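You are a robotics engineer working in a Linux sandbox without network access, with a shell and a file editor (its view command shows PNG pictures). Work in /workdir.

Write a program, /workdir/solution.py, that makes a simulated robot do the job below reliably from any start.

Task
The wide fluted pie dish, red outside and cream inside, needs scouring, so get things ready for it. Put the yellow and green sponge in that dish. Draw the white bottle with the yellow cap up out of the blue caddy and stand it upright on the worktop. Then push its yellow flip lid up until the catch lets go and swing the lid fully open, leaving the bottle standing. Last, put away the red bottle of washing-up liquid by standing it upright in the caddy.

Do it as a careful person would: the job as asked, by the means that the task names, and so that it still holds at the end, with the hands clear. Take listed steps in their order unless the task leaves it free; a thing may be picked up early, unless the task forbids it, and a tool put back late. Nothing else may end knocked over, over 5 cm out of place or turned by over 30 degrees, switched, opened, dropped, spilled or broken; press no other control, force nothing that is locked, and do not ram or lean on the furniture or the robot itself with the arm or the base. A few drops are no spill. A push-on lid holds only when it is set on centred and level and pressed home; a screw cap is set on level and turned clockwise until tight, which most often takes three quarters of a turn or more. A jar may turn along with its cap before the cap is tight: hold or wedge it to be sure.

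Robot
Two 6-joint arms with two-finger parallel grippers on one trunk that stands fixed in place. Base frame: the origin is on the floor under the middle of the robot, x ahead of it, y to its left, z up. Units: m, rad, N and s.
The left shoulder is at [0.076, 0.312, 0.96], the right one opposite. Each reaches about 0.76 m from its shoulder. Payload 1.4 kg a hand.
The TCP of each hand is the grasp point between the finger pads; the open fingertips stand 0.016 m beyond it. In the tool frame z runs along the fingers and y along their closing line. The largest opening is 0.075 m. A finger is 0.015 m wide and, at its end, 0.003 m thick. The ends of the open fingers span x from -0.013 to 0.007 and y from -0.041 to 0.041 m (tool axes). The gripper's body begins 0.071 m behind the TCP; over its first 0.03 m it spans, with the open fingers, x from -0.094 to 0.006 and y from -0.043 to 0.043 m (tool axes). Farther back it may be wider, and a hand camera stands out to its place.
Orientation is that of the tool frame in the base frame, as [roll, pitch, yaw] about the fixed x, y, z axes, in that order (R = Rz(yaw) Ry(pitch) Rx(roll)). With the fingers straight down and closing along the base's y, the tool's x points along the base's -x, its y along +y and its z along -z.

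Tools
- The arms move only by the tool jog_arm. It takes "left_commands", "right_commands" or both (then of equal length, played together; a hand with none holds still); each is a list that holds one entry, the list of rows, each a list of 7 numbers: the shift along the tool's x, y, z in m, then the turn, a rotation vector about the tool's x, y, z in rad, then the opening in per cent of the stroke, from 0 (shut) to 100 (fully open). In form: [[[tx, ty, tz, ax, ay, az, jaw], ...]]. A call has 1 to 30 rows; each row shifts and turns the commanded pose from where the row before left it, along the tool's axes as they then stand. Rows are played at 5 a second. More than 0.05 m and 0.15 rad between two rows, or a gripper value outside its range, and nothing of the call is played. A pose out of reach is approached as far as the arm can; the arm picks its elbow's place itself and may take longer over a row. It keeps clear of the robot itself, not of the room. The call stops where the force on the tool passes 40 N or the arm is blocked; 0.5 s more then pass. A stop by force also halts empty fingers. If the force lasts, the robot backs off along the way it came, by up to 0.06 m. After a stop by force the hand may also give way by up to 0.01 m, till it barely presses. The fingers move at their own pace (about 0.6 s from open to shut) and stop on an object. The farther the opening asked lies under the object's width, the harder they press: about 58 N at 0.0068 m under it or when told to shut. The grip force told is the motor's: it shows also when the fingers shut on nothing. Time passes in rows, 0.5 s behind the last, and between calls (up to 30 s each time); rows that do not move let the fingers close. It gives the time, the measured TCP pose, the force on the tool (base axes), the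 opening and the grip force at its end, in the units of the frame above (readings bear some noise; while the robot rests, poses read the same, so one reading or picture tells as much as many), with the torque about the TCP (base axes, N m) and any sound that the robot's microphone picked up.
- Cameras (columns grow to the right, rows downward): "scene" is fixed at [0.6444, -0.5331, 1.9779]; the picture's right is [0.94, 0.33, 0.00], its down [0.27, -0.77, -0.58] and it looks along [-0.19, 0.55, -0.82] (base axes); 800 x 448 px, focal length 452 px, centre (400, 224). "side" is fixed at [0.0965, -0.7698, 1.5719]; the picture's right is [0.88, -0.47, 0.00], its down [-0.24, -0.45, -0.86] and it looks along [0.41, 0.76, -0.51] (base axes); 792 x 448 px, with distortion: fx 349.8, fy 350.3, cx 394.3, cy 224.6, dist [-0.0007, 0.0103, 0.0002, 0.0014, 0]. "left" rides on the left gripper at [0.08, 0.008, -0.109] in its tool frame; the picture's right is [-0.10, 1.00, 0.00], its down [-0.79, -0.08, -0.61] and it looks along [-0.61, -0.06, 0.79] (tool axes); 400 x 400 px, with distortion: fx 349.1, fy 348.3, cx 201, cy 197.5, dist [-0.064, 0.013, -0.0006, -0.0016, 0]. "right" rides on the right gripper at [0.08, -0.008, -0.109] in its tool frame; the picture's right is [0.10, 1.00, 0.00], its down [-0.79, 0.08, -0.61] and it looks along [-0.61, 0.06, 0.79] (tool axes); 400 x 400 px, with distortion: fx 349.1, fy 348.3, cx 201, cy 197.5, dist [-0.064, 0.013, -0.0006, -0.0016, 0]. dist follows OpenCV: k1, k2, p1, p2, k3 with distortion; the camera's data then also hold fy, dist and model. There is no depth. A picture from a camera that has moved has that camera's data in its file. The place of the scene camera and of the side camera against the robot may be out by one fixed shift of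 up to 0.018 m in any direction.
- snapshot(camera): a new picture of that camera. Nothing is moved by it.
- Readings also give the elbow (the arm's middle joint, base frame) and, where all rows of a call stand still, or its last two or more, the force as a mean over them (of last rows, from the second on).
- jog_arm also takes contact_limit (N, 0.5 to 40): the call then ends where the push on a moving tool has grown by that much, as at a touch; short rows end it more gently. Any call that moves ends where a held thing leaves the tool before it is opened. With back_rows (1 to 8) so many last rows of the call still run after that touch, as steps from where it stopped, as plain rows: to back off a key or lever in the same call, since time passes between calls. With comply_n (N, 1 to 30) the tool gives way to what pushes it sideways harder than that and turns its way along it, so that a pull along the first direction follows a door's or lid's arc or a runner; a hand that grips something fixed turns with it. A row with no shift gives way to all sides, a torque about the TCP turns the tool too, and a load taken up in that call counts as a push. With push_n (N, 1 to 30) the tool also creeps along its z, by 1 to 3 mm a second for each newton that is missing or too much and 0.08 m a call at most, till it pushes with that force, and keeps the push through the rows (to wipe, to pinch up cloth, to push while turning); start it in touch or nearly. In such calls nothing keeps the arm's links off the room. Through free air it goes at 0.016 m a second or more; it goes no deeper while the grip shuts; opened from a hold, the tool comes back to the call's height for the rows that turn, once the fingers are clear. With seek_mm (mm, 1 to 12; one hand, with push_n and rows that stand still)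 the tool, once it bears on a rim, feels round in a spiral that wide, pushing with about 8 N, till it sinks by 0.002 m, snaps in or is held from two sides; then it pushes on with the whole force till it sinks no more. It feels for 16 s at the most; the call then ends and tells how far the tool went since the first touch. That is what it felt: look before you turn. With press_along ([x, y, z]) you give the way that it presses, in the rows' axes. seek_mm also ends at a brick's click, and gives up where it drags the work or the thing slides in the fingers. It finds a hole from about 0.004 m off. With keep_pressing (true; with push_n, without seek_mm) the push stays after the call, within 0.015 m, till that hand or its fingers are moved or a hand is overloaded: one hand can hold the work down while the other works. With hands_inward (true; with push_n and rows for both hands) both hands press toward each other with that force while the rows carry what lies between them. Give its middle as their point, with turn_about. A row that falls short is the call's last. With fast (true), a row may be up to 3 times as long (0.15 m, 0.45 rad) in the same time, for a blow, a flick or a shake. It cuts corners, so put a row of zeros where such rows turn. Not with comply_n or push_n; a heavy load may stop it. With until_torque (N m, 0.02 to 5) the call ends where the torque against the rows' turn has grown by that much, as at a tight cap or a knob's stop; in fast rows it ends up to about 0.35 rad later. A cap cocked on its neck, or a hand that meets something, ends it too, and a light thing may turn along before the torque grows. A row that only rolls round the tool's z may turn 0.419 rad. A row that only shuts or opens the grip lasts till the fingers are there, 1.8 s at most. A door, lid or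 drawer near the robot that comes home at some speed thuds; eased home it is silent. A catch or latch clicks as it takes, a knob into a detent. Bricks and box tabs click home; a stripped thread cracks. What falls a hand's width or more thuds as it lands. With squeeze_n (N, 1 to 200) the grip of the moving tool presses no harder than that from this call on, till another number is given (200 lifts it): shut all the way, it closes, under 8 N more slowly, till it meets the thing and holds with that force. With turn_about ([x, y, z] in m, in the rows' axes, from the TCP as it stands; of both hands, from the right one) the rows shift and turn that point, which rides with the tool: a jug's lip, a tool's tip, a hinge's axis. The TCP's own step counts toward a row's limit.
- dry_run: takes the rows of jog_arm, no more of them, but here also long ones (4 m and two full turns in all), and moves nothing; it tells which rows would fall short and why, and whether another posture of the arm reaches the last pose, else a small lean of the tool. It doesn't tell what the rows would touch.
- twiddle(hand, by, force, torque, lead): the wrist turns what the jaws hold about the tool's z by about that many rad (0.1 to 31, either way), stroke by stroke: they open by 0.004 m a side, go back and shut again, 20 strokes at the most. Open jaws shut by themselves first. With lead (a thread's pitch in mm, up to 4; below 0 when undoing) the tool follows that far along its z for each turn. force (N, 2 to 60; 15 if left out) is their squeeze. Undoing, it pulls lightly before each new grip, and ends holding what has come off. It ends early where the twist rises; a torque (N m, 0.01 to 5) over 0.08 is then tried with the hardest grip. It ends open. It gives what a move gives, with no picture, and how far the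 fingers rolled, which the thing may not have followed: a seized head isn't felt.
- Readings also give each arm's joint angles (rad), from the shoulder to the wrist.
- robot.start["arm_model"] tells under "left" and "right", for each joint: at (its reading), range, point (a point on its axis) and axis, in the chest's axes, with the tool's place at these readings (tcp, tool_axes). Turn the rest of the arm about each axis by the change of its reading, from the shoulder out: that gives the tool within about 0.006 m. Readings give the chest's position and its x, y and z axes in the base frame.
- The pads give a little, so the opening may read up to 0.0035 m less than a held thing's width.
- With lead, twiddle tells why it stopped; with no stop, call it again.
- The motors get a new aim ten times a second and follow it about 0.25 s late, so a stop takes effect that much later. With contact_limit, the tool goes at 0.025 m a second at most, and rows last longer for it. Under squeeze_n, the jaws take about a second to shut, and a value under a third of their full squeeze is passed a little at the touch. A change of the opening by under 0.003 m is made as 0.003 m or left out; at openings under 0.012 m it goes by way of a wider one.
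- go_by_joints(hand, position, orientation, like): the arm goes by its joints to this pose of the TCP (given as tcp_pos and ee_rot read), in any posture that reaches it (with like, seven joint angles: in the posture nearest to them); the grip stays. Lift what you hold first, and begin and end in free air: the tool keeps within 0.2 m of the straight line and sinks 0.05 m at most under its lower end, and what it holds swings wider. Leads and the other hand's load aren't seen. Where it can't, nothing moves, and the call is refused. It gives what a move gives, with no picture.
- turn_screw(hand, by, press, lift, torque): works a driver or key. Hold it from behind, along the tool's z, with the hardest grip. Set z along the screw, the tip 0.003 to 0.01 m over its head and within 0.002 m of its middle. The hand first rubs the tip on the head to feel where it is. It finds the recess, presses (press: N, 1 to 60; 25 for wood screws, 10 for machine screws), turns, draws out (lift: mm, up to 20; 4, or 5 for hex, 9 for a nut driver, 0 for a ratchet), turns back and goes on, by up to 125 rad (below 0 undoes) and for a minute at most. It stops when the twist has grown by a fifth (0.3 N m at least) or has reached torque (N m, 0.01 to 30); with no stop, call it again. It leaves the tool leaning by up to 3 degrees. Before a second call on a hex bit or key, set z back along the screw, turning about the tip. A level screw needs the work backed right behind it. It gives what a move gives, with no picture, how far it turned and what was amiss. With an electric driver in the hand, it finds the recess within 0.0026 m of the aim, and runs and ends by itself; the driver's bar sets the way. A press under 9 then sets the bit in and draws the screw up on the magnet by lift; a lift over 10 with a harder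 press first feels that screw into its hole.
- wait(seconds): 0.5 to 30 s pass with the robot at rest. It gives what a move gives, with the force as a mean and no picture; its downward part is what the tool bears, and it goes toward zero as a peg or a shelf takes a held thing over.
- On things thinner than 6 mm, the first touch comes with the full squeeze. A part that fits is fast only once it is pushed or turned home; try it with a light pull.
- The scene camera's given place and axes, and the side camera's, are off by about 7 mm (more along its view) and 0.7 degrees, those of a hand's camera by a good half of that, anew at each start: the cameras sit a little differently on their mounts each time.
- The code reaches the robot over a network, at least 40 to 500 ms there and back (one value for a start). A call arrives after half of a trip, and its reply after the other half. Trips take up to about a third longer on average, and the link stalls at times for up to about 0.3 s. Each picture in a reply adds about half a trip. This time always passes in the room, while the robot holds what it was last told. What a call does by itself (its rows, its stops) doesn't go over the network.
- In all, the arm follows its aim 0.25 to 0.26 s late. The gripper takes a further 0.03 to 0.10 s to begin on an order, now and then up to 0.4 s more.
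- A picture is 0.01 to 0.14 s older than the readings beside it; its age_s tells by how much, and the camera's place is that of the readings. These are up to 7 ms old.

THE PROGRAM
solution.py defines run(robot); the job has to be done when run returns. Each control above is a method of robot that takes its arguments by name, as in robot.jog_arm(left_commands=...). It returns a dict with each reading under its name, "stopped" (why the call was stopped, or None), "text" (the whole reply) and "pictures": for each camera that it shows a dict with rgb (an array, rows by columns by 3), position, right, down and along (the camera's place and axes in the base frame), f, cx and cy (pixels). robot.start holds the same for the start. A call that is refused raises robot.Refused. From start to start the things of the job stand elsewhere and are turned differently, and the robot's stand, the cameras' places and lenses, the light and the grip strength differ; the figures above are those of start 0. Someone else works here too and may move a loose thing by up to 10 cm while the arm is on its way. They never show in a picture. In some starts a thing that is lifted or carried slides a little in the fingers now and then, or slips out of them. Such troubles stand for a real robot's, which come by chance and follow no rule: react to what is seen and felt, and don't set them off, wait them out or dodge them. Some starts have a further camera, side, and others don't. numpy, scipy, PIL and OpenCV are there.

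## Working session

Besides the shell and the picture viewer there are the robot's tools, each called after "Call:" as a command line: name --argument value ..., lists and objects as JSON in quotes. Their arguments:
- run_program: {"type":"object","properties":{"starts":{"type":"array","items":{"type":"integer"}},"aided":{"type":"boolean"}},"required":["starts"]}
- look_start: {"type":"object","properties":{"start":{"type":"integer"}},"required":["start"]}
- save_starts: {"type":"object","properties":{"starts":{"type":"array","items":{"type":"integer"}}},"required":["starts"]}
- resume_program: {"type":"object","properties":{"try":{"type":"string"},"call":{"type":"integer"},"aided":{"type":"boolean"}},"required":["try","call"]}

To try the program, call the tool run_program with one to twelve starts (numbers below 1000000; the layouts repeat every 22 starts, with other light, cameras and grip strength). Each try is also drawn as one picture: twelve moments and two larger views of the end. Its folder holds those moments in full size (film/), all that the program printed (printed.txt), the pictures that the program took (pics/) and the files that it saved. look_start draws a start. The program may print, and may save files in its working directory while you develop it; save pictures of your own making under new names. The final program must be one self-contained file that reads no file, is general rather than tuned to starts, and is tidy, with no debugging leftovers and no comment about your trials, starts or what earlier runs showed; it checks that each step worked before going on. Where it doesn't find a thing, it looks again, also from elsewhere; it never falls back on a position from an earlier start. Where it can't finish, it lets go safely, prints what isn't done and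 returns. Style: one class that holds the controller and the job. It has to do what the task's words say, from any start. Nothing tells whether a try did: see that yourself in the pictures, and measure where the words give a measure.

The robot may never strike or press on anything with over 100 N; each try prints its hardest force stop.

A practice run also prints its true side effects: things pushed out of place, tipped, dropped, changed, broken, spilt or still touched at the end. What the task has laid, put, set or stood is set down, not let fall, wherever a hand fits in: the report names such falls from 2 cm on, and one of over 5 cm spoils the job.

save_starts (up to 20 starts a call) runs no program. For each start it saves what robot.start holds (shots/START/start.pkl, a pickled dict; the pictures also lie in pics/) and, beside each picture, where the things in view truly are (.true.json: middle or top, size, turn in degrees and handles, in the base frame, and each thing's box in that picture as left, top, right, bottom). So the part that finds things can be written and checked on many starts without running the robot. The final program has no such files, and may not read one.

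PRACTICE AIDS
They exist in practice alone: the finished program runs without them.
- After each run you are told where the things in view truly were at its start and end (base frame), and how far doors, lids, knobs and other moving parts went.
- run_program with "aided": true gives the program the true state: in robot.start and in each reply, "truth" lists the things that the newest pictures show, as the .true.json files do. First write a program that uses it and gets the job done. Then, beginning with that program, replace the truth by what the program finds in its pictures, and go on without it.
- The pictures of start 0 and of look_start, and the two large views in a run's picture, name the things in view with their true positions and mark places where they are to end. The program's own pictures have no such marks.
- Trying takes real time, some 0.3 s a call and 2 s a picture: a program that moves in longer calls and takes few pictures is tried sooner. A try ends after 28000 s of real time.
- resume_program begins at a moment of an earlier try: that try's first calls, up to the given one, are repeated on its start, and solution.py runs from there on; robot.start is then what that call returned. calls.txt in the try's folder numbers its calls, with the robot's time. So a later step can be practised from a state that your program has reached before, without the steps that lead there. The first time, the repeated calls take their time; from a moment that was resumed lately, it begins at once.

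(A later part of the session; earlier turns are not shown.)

View /workdir/view/p.png

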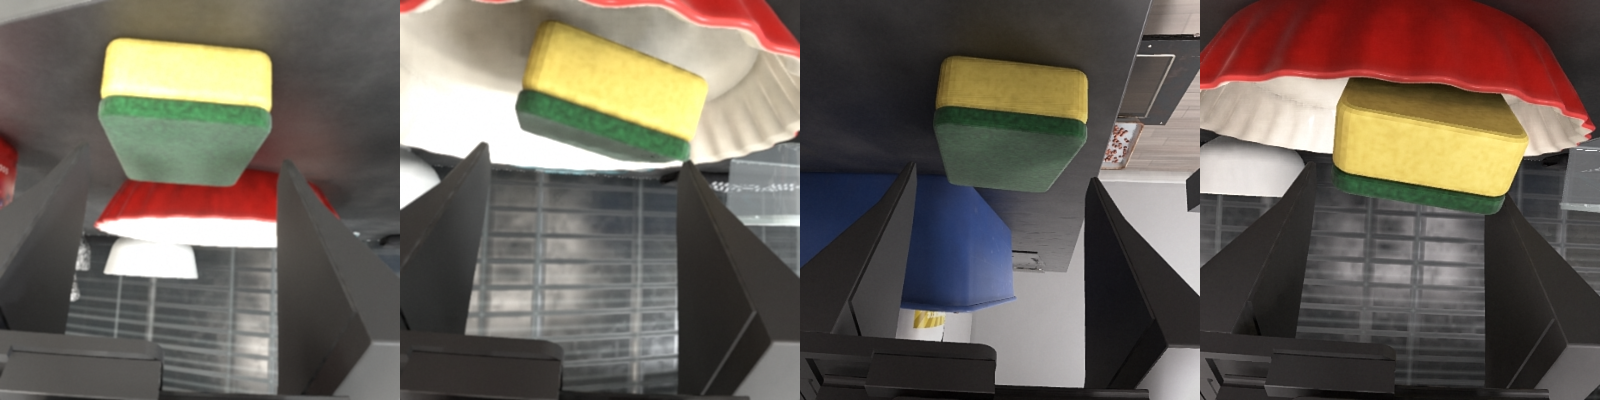

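```bash
cd /workdir && wc -l src/*.py && cat src/z4_steps.py
```

```text
  111 src/a_geom.py
  131 src/b_shapes.py
  280 src/c_vision.py
  124 src/d_arm.py
   61 src/e_room.py
   49 src/f_grips.py
  190 src/z1_motion.py
  188 src/z2_look.py
   93 src/z3_plan.py
  237 src/z4_steps.py
 1464 total
    # ---- handling

    def close_in(self, hand, name, pose_on, near=0.045, height=None):
        """Bring the open hand to a pose on a thing, which pose_on gives from its state, looking again on the way."""
        arm = self.arms[hand]

        def wanted():
            pose = pose_on(self.known(hand, name))
            ahead = unit(np.cross(pose[:3, 1], UP))
            return frame(pose[:3, 3], turn(ahead * (arm.lean @ ahead)) @ pose[:3, :3])

        arm.lean = np.zeros(3)
        self.travel(hand, backed(wanted(), near + 0.05))
        if self.survey() > 0.025:
            raise RuntimeError('something has been moved')
        change = self.sight(hand, name, 0.06, height)
        if np.linalg.norm(change[:2]) > 0.06 or abs(change[3]) > 25 * DEG:
            raise RuntimeError(f'the {name} is not as it was expected')
        for _ in range(4):
            self.line(hand, backed(wanted(), near))
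            self.sight(hand, name, 0.025, height)
            off = (np.linalg.inv(backed(wanted(), near)) @ self.pose(hand))[:3, 3]
            if np.linalg.norm(off) < 0.008 and abs(off[1]) < 0.0025:
                break
        self.line(hand, wanted(), 0.012, np.zeros(3))
        if np.linalg.norm(self.miss(hand)[:2]) > 0.012:
            raise RuntimeError(f'the {hand} hand does not get to the {name}')

    def shut_on(self, hand, name, width, squeeze):
        self.doubt(name)
        self.jaws(hand, 0, squeeze)
        if abs(self.gap(hand) - width) > 0.3 * width:
            raise RuntimeError(f'the {hand} hand has missed the {name}')

    def pick_up(self, plan):
        name, hand, _ = plan.legs[0]
        arm, thing, choice = self.arms[hand], self.thing(name), plan.choice[:4]
        if name == 'sponge':
            choice[0] = nearest(choice[0], self.things[name][3])
        self.close_in(hand, name, lambda state: grip_on(thing, state, choice))
        self.shut_on(hand, name, thing.width, thing.squeeze)
        start, state = self.target(hand), self.known(hand, name)
        arm.holds, arm.grip = name, held_as(thing, state, choice) @ np.linalg.inv(grip_on(thing, state, choice)) @ start
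        arm.spot = carried(np.linalg.inv(arm.grip), thing.middle * UP[None])[0]
        self.bear(hand, thing.weight)
        self.line(hand, shifted(start, 0.025 * UP), 0.005, -thing.weight * UP)
        self.learn(hand)
        self.line(hand, shifted(start, SITES[self.site_of(name)].lift * UP), 0.015)

    def set_down(self, legs):
        """Carry what is held to the first leg's site and stand it there."""
        name, hand, site = legs[0]
        arm = self.arms[hand]
        self.survey()
        for _ in range(3):
            plan = self.plan(*legs)
            if plan.margin < -0.003:
                raise RuntimeError(f'there is no room to set the {name} down')
            hover, end = landing(name, site, self.origin(hand, self.things, site), arm.grip, plan.choice[4:9])
            self.travel(hand, hover @ arm.grip)
            if self.survey() < 0.008:
                break
        self.settle(hand, 0.004)
        for pose in straight(hover, end, 6)[[1, 4]]:
            self.line(hand, pose @ arm.grip, 0.012, arm.force)
            if self.miss(hand)[2] > 0.025:
                self.line(hand, hover @ arm.grip, 0.015, arm.force)
                raise RuntimeError(f'the {name} has met something on its way down')
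        self.lower(hand, end @ arm.grip)
        self.let_go(hand)

    def lower(self, hand, pose):
        """Ease the hand down to a pose and a little beyond, and hand the load over to what it has met."""
        self.line(hand, shifted(pose, -0.015 * UP), 0.006, 0.6 * self.arms[hand].force)
        self.line(hand, shifted(self.target(hand), self.miss(hand) * UP), 0.006, np.zeros(3))

    def let_go(self, hand):
        """Open the hand, draw it back, look whether what it had has stayed there, and park it."""
        arm, name, had = self.arms[hand], self.arms[hand].holds, self.grips(hand)
        if name:
            self.put(name, self.held_state(hand))
        arm.holds = arm.grip = None
        self.bear(hand, 0.0)
        self.jaws(hand, STROKE)
        if self.target(hand)[0, 3] > EDGE - 0.04:
            ways = np.linspace(0, 0.09, 7)
            poses = backed(self.target(hand), ways[:, None])
            margins = self.margin(hand, inverse(hand, poses), STROKE, self.blocks(hand, self.things), 0, FINGERS)
            self.line(hand, poses[np.argmax(np.minimum(margins, 0.02) + 0.1 * ways)], 0.015)
        if had:
            self.attempt(lambda: self.sight(hand, name, 0.025))
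        self.park(hand)

    def bring(self, name, site, aside=()):
        """Take a thing one leg further on its way to a site."""
        plan = self.best_plan(name, site, aside)
        self.legs = plan.legs
        self.pick_up(plan)
        self.set_down(plan.legs)

    # ---- the flip lid

    def lid_is_open(self):
        return self.lid_swung and self.lid > 135 * DEG

    def open_lid(self):
        """Hold the white bottle with the left hand, and pop its lid and swing it open with the right fingertips."""
        name = 'white bottle'
        plan = self.choose(lambda choices: (self.lid_margins(self.things, choices), lid_dislike(choices)), LID_CHOICES)
        if plan.margin < 0.003:
            return self.bring(name, 'worktop', ['red bottle'])

        def touch(*point_and_pitch):
            self.things[name][3] = np.arctan2(-self.pose('left')[0, 1], self.pose('left')[1, 1])
            return touching(self.known('right', name), plan.choice, *point_and_pitch)

        self.close_in('left', name, lambda state: holding(state, plan.choice), 0.075, plan.choice[0])
        self.shut_on('left', name, 0.046, THINGS[name].squeeze)
        self.jaws('right', 0)
        self.arms['right'].spot = np.array(NAIL)
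        self.travel('right', touch([0, -0.085, 0.21]))
        self.sight('right', name, 0.05)
        for _ in range(5):
            if self.lid_is_open():
                break
            if self.lid < 15 * DEG:
                self.pop_lid(touch)
            else:
                self.swing_lid(touch)
            self.line('right', touch([0, -0.055, 0.21]))
            self.sight('right', name, 0.012)
        self.line('right', touch([0, -0.085, 0.22]))
        self.park('right')
        self.jaws('right', STROKE)
        self.let_go('left')

    def pop_lid(self, touch):
        """Set the fingertips against the collar under the tab and push up, harder and harder, until they come free."""
        for _ in range(3):
            self.line('right', touch([0, -0.033, 0.199]), 0.012)
            self.settle('right', 0.002)
            if np.linalg.norm(self.sight('right', 'white bottle', 0.012)[:3]) < 0.004:
                break
        arm, ahead, push = self.arms['right'], self.target('right')[:3, 2], 12 if self.lid_pushes else 9.5
        self.line('right', touch([0, -0.019, 0.199]), 0.005, -1.5 * ahead)
        self.lid_pushes += 1
        goals = [inverse('right', touch([0, -0.018, 0.204]))] * 20
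        self.attempt(lambda: self.play('right', goals, -push * UP - (1.5 + 0.2 * push) * ahead))
        arm.goal, arm.force = self.joints('right'), np.zeros(3)
        self.line('right', shifted(self.pose('right'), -0.035 * ahead), force=np.zeros(3))

    def swing_lid(self, touch):
        """Reach under the raised lid and follow its arc to a little past its stop."""
        angles = np.linspace(np.clip(self.lid - 25 * DEG, 8 * DEG, 25 * DEG), 165 * DEG, 18)
        point, pitch = lid_arc(angles[0])
        self.line('right', touch(point - [0, 0.012, 0], pitch), 0.01)
        self.play('right', [inverse('right', touch(*lid_arc(angle))) for angle in angles], np.zeros(3))
        self.lid_swung = True
        self.line('right', touch([0, 0.01, 0.255], 25 * DEG), 0.012)
        self.line('right', touch([0, -0.04, 0.24]))

    # ---- the job

    def get_ready(self):
        calibrated = {hand: self.calibrate(hand, self.robot.start['pictures'][hand]) for hand in BASE}
        for hand in BASE:
            self.line(hand, frame([EDGE - 0.09, self.pose(hand)[1, 3], 1.0], pointing(0.0, 80 * DEG)))
            if not calibrated[hand]:
                self.swing(hand, inverse(hand, facing(hand)), inverse(hand, facing(hand, 0.26, 0.34, -10 * DEG)))
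                self.calibrate(hand, self.picture(hand))
            self.swing(hand, inverse(hand, facing(hand)))

    def steps_left(self):
        """The steps that are not known to be done, each with its action."""
        sure = set(THINGS) - self.unsure if len(self.things) == len(THINGS) else ()
        sites = {name: self.site_of(name) for name in sure}
        steps = [
            ('put the sponge in the dish', lambda: self.bring('sponge', 'dish', ['red bottle']),
             sites.get('sponge') == 'dish' and distance(self.things['sponge'], self.things['dish']) < 0.065),
            ('stand the white bottle on the worktop', lambda: self.bring('white bottle', 'worktop', ['red bottle']),
             sites.get('white bottle') == 'worktop'),
            ('open the flip lid', self.open_lid, self.lid_is_open()),
            ('stand the red bottle in the caddy', lambda: self.bring('red bottle', 'caddy'),
             sites.get('red bottle') == 'caddy')]
        return [(text, action) for text, action, done in steps if not done]

    def work(self):
        """See how things stand and do the first step that is left, until none is."""
        if self.usual_offset is None:
            self.register()
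        self.take_stock()
        for _ in range(10):
            steps = self.steps_left()
            if not steps:
                return
            text, action = steps[0]
            print('Next:', text)
            action()
            self.take_stock()

    def recover(self, failures):
        """After a mishap, draw back the empty hands and set down what is still held: where it was to go; if that
        fails, anywhere on the worktop; and if that fails too, right where it is."""
        for hand in ('right', 'left'):
            if not self.grips(hand):
                self.relax(hand)
                self.forget(hand)
                self.let_go(hand)
        for hand, arm in self.arms.items():
            if arm.holds and failures < 3:
                self.attempt(lambda: self.line(hand, shifted(self.target(hand), 0.02 * UP)))
                self.set_down([(arm.holds, hand, 'worktop')] if failures else self.legs)
            elif arm.holds:
                height = (self.target(hand) @ np.linalg.inv(arm.grip))[2, 3] - arm.offset[2] - TOP
                self.attempt(lambda: self.lower(hand, shifted(self.target(hand), -height * UP)))
                self.let_go(hand)

    def attempt(self, action):
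        """Run an action; tells if it went through."""
        try:
            action()
        except Exception as trouble:
            print('Trouble:', trouble)
            return False
        return True

    def run(self):
        self.attempt(self.get_ready)
        for _ in range(15):
            if self.attempt(self.work) or not any(self.attempt(lambda: self.recover(count)) for count in range(5)):
                break
        steps = [text for text, _ in self.steps_left()]
        print('Not done: ' + '; '.join(steps) if steps else 'The job is done.')


def run(robot):
    Job(robot).run()
```

```bash
cd /workdir && cat src/z1_motion.py src/z2_look.py
```

```text
# ---------------------------------------------------------------- the controller and the job

class Job:
    """Things are kept where the scene camera sees them; each arm has an offset from there to its own readings."""

    def __init__(self, robot):
        self.robot = robot
        self.reading = dict(robot.start)
        self.random = np.random.default_rng(0)
        self.things = {}                # each thing's state
        self.tilts = dict.fromkeys(THINGS, 0)
        self.shown = {}                 # where the scene camera last showed each thing
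        self.unsure = set(THINGS)       # things that have to be seen again before their place is relied on
        self.lid = 0.0                  # the flip lid's angle when it was last seen
        self.lid_pushes, self.lid_swung = 0, False
        self.border = None              # y beyond which other things may stand on the worktop
        self.usual_offset = None
        self.legs = ()                  # the way that the held thing is to go
        self.arms = {}
        for hand in BASE:
            pose = self.pose(hand)
            self.arms[hand] = SimpleNamespace(
                aim=pose, goal=inverse(hand, pose), sense=np.zeros(6), jaw=100.0, force=np.zeros(3), spot=np.zeros(3),
                offset=np.zeros(3), lean=np.zeros(3), mount=np.zeros(6), holds=None, grip=None)
            self.forget(hand)

    # ---- readings

    def pose(self, hand):
        axes = Rotation.from_euler('xyz', self.reading[hand + '_ee_rot']).as_matrix()
        return frame(self.reading[hand + '_tcp_pos'], axes)

    def joints(self, hand):
        return inverse(hand, self.pose(hand))

    def gap(self, hand):
        return self.reading[hand + '_finger_gap']

    def grips(self, hand):
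        """Whether the hand still has what it has picked up."""
        return self.arms[hand].holds is not None and self.gap(hand) > 0.012

    def target(self, hand):
        """The pose that the tool was last sent to."""
        return forward(hand, self.arms[hand].goal)[0]

    def miss(self, hand):
        return (self.pose(hand) - self.target(hand))[:3, 3]

    # ---- moving

    def jog(self, hand, rows, **options):
        rows = [[*map(float, row), self.arms[hand].jaw] for row in rows]
        self.reading.update(self.robot.jog_arm(**{hand + '_commands': [rows]}, **options))
        self.check_stop(hand)

    def go(self, hand, pose):
        """Command a pose outright."""
        self.reading.update(self.robot.go_by_joints(
            hand=hand, position=pose[:3, 3].tolist(), like=self.reading[hand + '_joint angles'],
            orientation=Rotation.from_matrix(pose[:3, :3]).as_euler('xyz').tolist()))
        self.arms[hand].aim = pose

    def relax(self, hand):
        """Go on from the pose that the tool has, whatever it was told before."""
        self.arms[hand].goal, self.arms[hand].force = self.joints(hand), np.zeros(3)
        self.go(hand, self.pose(hand))

    def check_stop(self, hand):
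        reason = self.reading['stopped']
        if reason:
            self.relax(hand)
            raise RuntimeError(f'the {hand} arm stopped: {reason}')

    def play(self, hand, goals, force=None):
        """Lead the joints through the goals, aiming off for friction and for the force on the tool.

        Without a force the move is through free air, and where it ends teaches the arm's model."""
        arm, free = self.arms[hand], force is None
        force = -arm.model[12] * UP if free else force
        goals = np.atleast_2d(goals)
        if slack(goals).min() < -0.02:
            raise RuntimeError(f'a pose is out of reach of the {hand} arm')
        forces = np.linspace(force if free else arm.force, force, len(goals) + 1)[1:]
        aims, before = [], self.joints(hand)
        for goal, give in zip(goals, yielding(hand, goals, forces, arm.spot)):
            moves = abs(goal - before) > 0.002
            arm.sense, before = np.where(moves, np.sign(goal - before), arm.sense), np.where(moves, goal, before)
            aims.append(np.clip(goal - give + arm.sense * arm.model[:6] + arm.model[6:12], LOWEST, HIGHEST))
        arm.goal, arm.force = goals[-1], force
        if arm.holds and force[2] < -HEAVY:
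            for aim in corners_of(aims):
                self.go(hand, forward(hand, aim)[0])
                self.check_stop(hand)
        else:
            poses = [arm.aim, *forward(hand, np.array(aims))[0]]
            rows, arm.aim = [*rows_through(poses), np.zeros(6)], poses[-1]
            for first in range(0, len(rows), 30):
                self.jog(hand, rows[first:first + 30])
        if arm.holds and not self.grips(hand):
            raise RuntimeError(f'the {arm.holds} has left the {hand} hand')
        if free:
            self.learn(hand)

    def forget(self, hand):
        """Start the arm's model afresh: each joint's friction, each joint's steady offset, and the weight in the hand."""
        arm = self.arms[hand]
        arm.model, arm.doubt = np.r_[FRICTION, np.zeros(7)], np.diag(np.r_[0.6 * FRICTION, 0.3 * FRICTION, 0] ** 2)

    def learn(self, hand):
        """Kalman step on the arm's model, from how far the resting joints stand off their aims."""
        arm, joints = self.arms[hand], self.joints(hand)
        rows = np.c_[np.diag(arm.sense), np.eye(6), -yielding(hand, joints, -UP, arm.spot)]
        arm.doubt += np.diag(np.r_[0.08 * FRICTION, 0.15 * FRICTION, 0] ** 2)
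        gain = arm.doubt @ rows.T @ np.linalg.inv(rows @ arm.doubt @ rows.T + np.diag((0.3 * FRICTION) ** 2))
        arm.model += gain @ np.clip(inverse(hand, arm.aim) - joints - rows @ arm.model, -0.05, 0.05)
        arm.doubt -= gain @ rows @ arm.doubt

    def bear(self, hand, weight):
        """Tell the arm's model what the hand is expected to bear from now on."""
        arm = self.arms[hand]
        arm.doubt[12, :] = arm.doubt[:, 12] = 0
        arm.model[12], arm.doubt[12, 12] = weight, (0.15 * weight) ** 2

    def line(self, hand, pose, step=0.025, force=None):
        """Move the tool straight to a pose, slowing down at the end."""
        start = self.target(hand)
        way = np.linalg.norm((pose - start)[:3, 3]) + 0.2 * np.linalg.norm(turn_between(start, pose))
        poses = straight(start, pose, 4 * (int(way / step) + 1))
        self.play(hand, inverse(hand, poses[[*range(2, len(poses), 4), -1]]), force)

    def swing(self, hand, *postures, step=0.11):
        """Move the joints evenly through these postures."""
        corners = np.array([self.arms[hand].goal, *postures])
        ways = np.r_[0, np.cumsum(abs(np.diff(corners, axis=0)).max(1) + 1e-6)]
        stops = np.linspace(0, ways[-1], int(ways[-1] / step) + 2)[1:]
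        self.play(hand, np.transpose([np.interp(stops, ways, angles) for angles in corners.T]))

    def settle(self, hand, within):
        """In free air, aim again until the tool reads where it should be."""
        for _ in range(2):
            if np.linalg.norm(self.miss(hand)) > within:
                self.play(hand, self.arms[hand].goal)
        if np.linalg.norm(self.miss(hand)) > 4 * within:
            raise RuntimeError(f'something is in the way of the {hand} arm')

    def jaws(self, hand, opening, squeeze=200):
        self.arms[hand].jaw = 100 * opening / STROKE
        self.jog(hand, np.zeros((3, 6)), squeeze_n=squeeze)

    def travel(self, hand, pose):
        """Move to a pose by a way that keeps clear of the things and of the other arm, and keeps a bottle upright."""
        arm, other = self.arms[hand], OTHER[hand]
        start, end = arm.goal, inverse(hand, pose)
        blocks, opening = self.blocks(hand, self.things, arm.holds), self.gap(hand)
        centres, radii = arm_balls(other, self.joints(other), self.gap(other))
        other_arm = centres + arm.offset - self.arms[other].offset, radii

        def corners(detours):
            return np.linspace(start, end, 4) + np.pad(detours.reshape(-1, 2, 6), ((0, 0), (1, 1), (0, 0)))

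        def margins(detours, count):
            """Along each stretch: the room to the things, to the other arm, and to the limits of the arm and its load."""
            joints = np.linspace(corners(detours)[:, :-1], corners(detours)[:, 1:], count + 1)[1:]
            things, limits = self.clearances(hand, joints, opening, blocks, arm.model[12])
            if arm.holds:
                load = forward(hand, joints)[0] @ np.linalg.inv(arm.grip)
                things = np.minimum(things, self.load_margin(hand, self.thing(arm.holds), load, blocks + FURNITURE))
                if arm.holds != 'sponge':
                    limits = np.minimum(limits, 0.2 * (25 * DEG - np.arccos(np.clip(load[..., 2, 2], -1, 1))))
            return np.stack([things, apart(arm_balls(hand, joints, opening), other_arm), limits], -1)

        def cost(detours):
            lengths = np.linalg.norm(np.diff(corners(detours), axis=1), axis=2)
            return (lengths * (crowding(margins(detours, 9) - BERTHS).sum(-1).mean(0) + 0.2)).sum(1)

        detours = np.zeros((1, 12))
        for enough, spread in ((0.025, 0.3), (0.0, 0.6), (-0.02, 1.0)):
            if (margins(detours, 20) - BERTHS).min() < enough:
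                found, least = minimise(cost, [(-spread, spread)] * 12, self.random, rounds=24, size=50)
                detours = found[None] if least < cost(detours)[0] else detours
        margin = margins(detours, 20).min(-1)
        if margin.min() < min(0, margin[0, 0, 0] - 0.003, margin[-1, 0, -1] - 0.003):
            raise RuntimeError(f'there is no clear way for the {hand} arm')
        self.swing(hand, *corners(detours)[0, 1:], step=0.07 if arm.holds else 0.11)

    def park(self, hand):
        if abs(self.arms[hand].goal - inverse(hand, facing(hand))).max() > 0.01:
            self.travel(hand, facing(hand))

    # ---- looking

    def picture(self, camera):
        return self.robot.snapshot(camera=camera)['pictures'][camera]

    def calibrate(self, hand, picture):
        """Find how the hand's camera sits on its mount from where it shows the open fingertips. Tells if that worked."""
        pose, view = self.pose(hand), make_view(picture)
        view.position, view.axes = (view.position - pose[:3, 3]) @ pose[:3, :3], view.axes @ pose[:3, :3]
        tips, steps = [piece('dark', FINGERTIP), piece('dark', FINGERTIP * MIRROR)], np.arange(-0.009, 0.0091, 0.0015)
        _, state = search(view, tips, np.zeros((1, 6)), mesh(steps, steps, steps) @ view.axes, 0.0015)
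        state, support = fit(view, tips, state, np.zeros(6), [0.006] * 3 + [0.008] * 3)
        if support > 0.5:
            self.arms[hand].mount = state
        return support > 0.5

    def hand_view(self, hand):
        view, pose = make_view(self.picture(hand)), self.pose(hand)
        mend = pose @ np.linalg.inv(pose @ frame_of(self.arms[hand].mount))
        view.position, view.axes = carried(mend, view.position[None])[0], view.axes @ mend[:3, :3].T
        for other in BASE:
            finger, shift = FINGER + [0, (self.gap(other) - STROKE) / 2, 0], self.shift(hand) - self.shift(other)
            for part in (finger, finger * MIRROR, PALM):
                points = carried(self.pose(other), part) + shift[:3]
                if other == hand or ((points - view.position) @ view.axes[2]).min() > 0.01:
                    hide(view, points)
        view.clear = cv2.erode(view.clear, np.ones((5, 5), np.uint8))
        return view

    def shift(self, hand):
        """What to add to a state to have it in terms of one arm's readings."""
        return np.r_[self.arms[hand].offset, 0, 0, 0]

    def known(self, hand, name):
        return self.things[name] + self.shift(hand)

    def held_state(self, hand):
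        """State of the held thing, going by the arm's readings."""
        pose = self.pose(hand) @ np.linalg.inv(self.arms[hand].grip)
        return np.r_[state_of(pose)[:4], np.cross(UP, pose[:3, 2])[:2]] - self.shift(hand)

    def put(self, name, state):
        """Take a thing as resting on whatever is under this state."""
        self.things[name] = np.r_[state[:4], 0, 0]
        self.things[name][2] = TOP + SITES[self.site_of(name)].floor

    def site_of(self, name):
        """What a thing stands on."""
        x, y, _ = abs(carried(np.linalg.inv(frame_of(self.things['caddy'])), self.things[name][None, :3])[0])
        if x < 0.18 and y < 0.13:
            return 'caddy'
        return 'dish' if distance(self.things[name], self.things['dish']) < 0.12 else 'worktop'

    def thing(self, name):
        return posture(name, self.tilts[name], self.lid)

    def screened(self, view, name, wholly=False):
        """The view without the bottles that may hide a thing; wholly, without all that may be taken for a bottle."""
        view, own = SimpleNamespace(**{**vars(view), 'clear': view.clear.copy()}), self.things.get(name)
        states = {other: state for other, state in self.things.items() if other not in self.unsure}
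        states.update({arm.holds: self.held_state(hand) for hand, arm in self.arms.items() if arm.holds})
        for other, state in states.items():
            behind = name in BOTTLES and own is not None and distance(own, view.position) < distance(state, view.position)
            if other != name and (other in BOTTLES and not behind or wholly and other != 'caddy'):
                for block in self.thing(other).blocks:
                    hide(view, placed(state, around(block, view.error)))
        return view

    def recognise(self, view, name, finder, tilts):
        """A thing's state and tilt in a picture, or None. If it doesn't show where it was, it is sought farther off,
        at each of these tilts."""
        guess, rest = self.things.get(name), self.screened(view, name, name in BOTTLES)
        if guess is None:
            found = [(finder(rest, self.thing(name), np.array([EDGE + 0.27, -0.05, TOP, -np.pi / 2, 0, 0]), 0.65), 0)]
        else:
            found = [(finder(view, self.thing(name), guess, 0.12), self.tilts[name])]
            if found[0][0] is None or distance(found[0][0], guess) > 0.03:
                found.append((finder(view, self.thing(name), guess, 0.02), self.tilts[name]))
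                found += [(finder(rest, posture(name, tilt, self.lid), guess, 0.26), tilt) for tilt in tilts]
        return max([(state, tilt) for state, tilt in found if state is not None], default=None,
                   key=lambda one: coverage(view, posture(name, one[1], self.lid).shape, one[0]) * (0.8 if one[1] else 1))

    def survey(self, at_rest=False):
        """Look for changes with the scene camera. Gives the farthest that anything is off its expected place."""
        view = make_view(self.picture('scene'))
        disc = ring(1, 1, 0, count=12) @ view.axes
        for hand, arm in self.arms.items():
            for centre, radius in zip(*arm_balls(hand, self.joints(hand), self.gap(hand))):
                hide(view, centre - arm.offset + (radius + 0.008) * disc)
        held = {arm.holds: hand for hand, arm in self.arms.items()}
        names = sorted(BOTTLES, key=lambda name: distance(self.things.get(name, view.position), view.position))
        return max(self.follow(held[name], view) if name in held else self.check(name, view, at_rest)
                   for name in [*names, 'caddy', 'dish', 'sponge'])

    def check(self, name, view, at_rest):
        """Bring a thing up to date with the scene camera's view, and give how far it has moved. If that shows it as
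        before, it stays as it is known, since a hand's camera may have seen it better."""
        view, thing, before = self.screened(view, name), self.thing(name), self.shown.get(name)
        due = at_rest and (name in self.unsure or in_sight(view, thing.shape, self.things[name]) > 0.5)
        found = self.recognise(view, name, find, thing.tilts if due else [])
        if found and (before is None or found[1] != before[1] or has_moved(view, thing, before[0], found[0])):
            way = distance(self.things.get(name, found[0]), found[0])
            self.shown[name], self.things[name], self.tilts[name] = found, found[0].copy(), found[1]
            self.unsure.discard(name)
            return way
        if before and due and not found:
            self.doubt(name)
        return 0.0

    def doubt(self, name):
        """Take a thing's place as unknown until any camera shows it."""
        self.unsure.add(name)
        self.shown.pop(name, None)

    def follow(self, hand, view):
        """Keep track of the held thing, and give how far off the scene camera shows it. Only the red bottle shows
        well enough in the hand to correct the arm's offset by it, and only across the line of sight."""
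        arm, name, state = self.arms[hand], self.arms[hand].holds, self.held_state(hand)
        seen = find(view, self.thing(name), state, 0.05) if name == 'red bottle' else None
        across = unit(np.cross(UP, state[:3] - view.position))
        off = 0.0 if seen is None else np.clip((state - seen)[:3] @ across, -0.02, 0.02)
        arm.offset = arm.offset + off * across
        self.put(name, self.held_state(hand))
        return abs(off)

    def look_for(self, name):
        """Search the worktop for a thing with the hands' cameras, beginning toward where it was."""
        last = self.things.get(name, np.array([EDGE + 0.1, -0.2]))
        looks = [(hand, inward * angle * DEG) for hand, inward in (('right', 1), ('left', -1)) for angle in (0, 25, 50)]
        height, pitch = (0.22, 35 * DEG) if name in BOTTLES else (0.16, 60 * DEG)
        for hand, heading in sorted(looks, key=lambda look: distance(BASE[look[0]] + 0.45 * level(look[1]), last)):
            self.travel(hand, facing(hand, 0.26, height, pitch, heading))
            view = self.hand_view(hand)
            view.position, view.error = view.position - self.arms[hand].offset, 0.025
            found = self.recognise(self.screened(view, name), name, find_by_hand, THINGS[name].tilts)
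            if found:
                self.things[name], self.tilts[name] = found
                self.unsure.discard(name)
            self.park(hand)
            if found:
                return
        self.doubt(name)
        raise RuntimeError(f'the {name} is nowhere to be seen')

    def take_stock(self):
        """With the hands out of the way, find where everything is."""
        self.survey(at_rest=True)
        for name in sorted(self.unsure):
            self.look_for(name)
        for name in ('sponge', *BOTTLES):
            self.put(name, self.things[name])
        if self.border is None:
            self.border = min(state[1] for state in self.things.values()) - 0.14

    def register(self):
        """Tie the scene camera to the arms by a look at a bottle from above, where nothing is in the way."""
        self.survey(at_rest=True)
        hand, name = ('right', 'red bottle') if 'red bottle' in self.things else ('left', 'white bottle')
        if name in self.unsure:
            self.look_for(name)
        cap = self.things[name][:3] + THINGS[name].height * UP
        heading = np.arctan2(*(cap - BASE[hand])[[1, 0]])
        self.travel(hand, reaching(cap, pointing(heading, 45 * DEG), (-0.02, 0, 0.12)))
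        self.sight(hand, name, 0.08)
        self.park(hand)
        self.arms[OTHER[hand]].offset = self.usual_offset = self.arms[hand].offset * [1, 1, 0]

    def sight(self, hand, name, reach, height=None):
        """Look at a thing with a hand's camera and correct that arm's offset by it, as far as that is plausible, and
        the thing's state by the rest. Gives by how much the thing's state has changed for that arm."""
        arm, thing, guess, view = self.arms[hand], self.thing(name), self.known(hand, name), self.hand_view(hand)
        any_lid = name == 'white bottle' and self.lid_pushes > 0
        shapes = [white_bottle(angle) for angle in LID_ANGLES] if any_lid else [thing.shape]
        yaws = thing.yaws if reach > 0.03 and name == 'sponge' else [0]
        state, quality = locate(view, shapes, thing.height, guess, yaws, reach)
        if quality < 0.14 or np.linalg.norm((state - guess)[:3]) > 1.5 * reach + 0.01:
            self.unsure.add(name)
            raise RuntimeError(f'the {hand} camera does not show the {name} where it should be')
        self.unsure.discard(name)
        if any_lid:
            self.lid = lid_angle(view, state)
        arm.lean = np.r_[state[4:], 0]
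        state[:3] += np.cross(arm.lean, UP) * ((height or thing.height) - thing.height)
        arm.offset = arm.offset + (state - guess)[:3]
        if self.usual_offset is not None:
            arm.offset = np.clip(arm.offset, self.usual_offset - DRIFT, self.usual_offset + DRIFT)
        self.things[name] = np.r_[state[:4], 0, 0] - self.shift(hand)
        return (state - guess)[:4]
```

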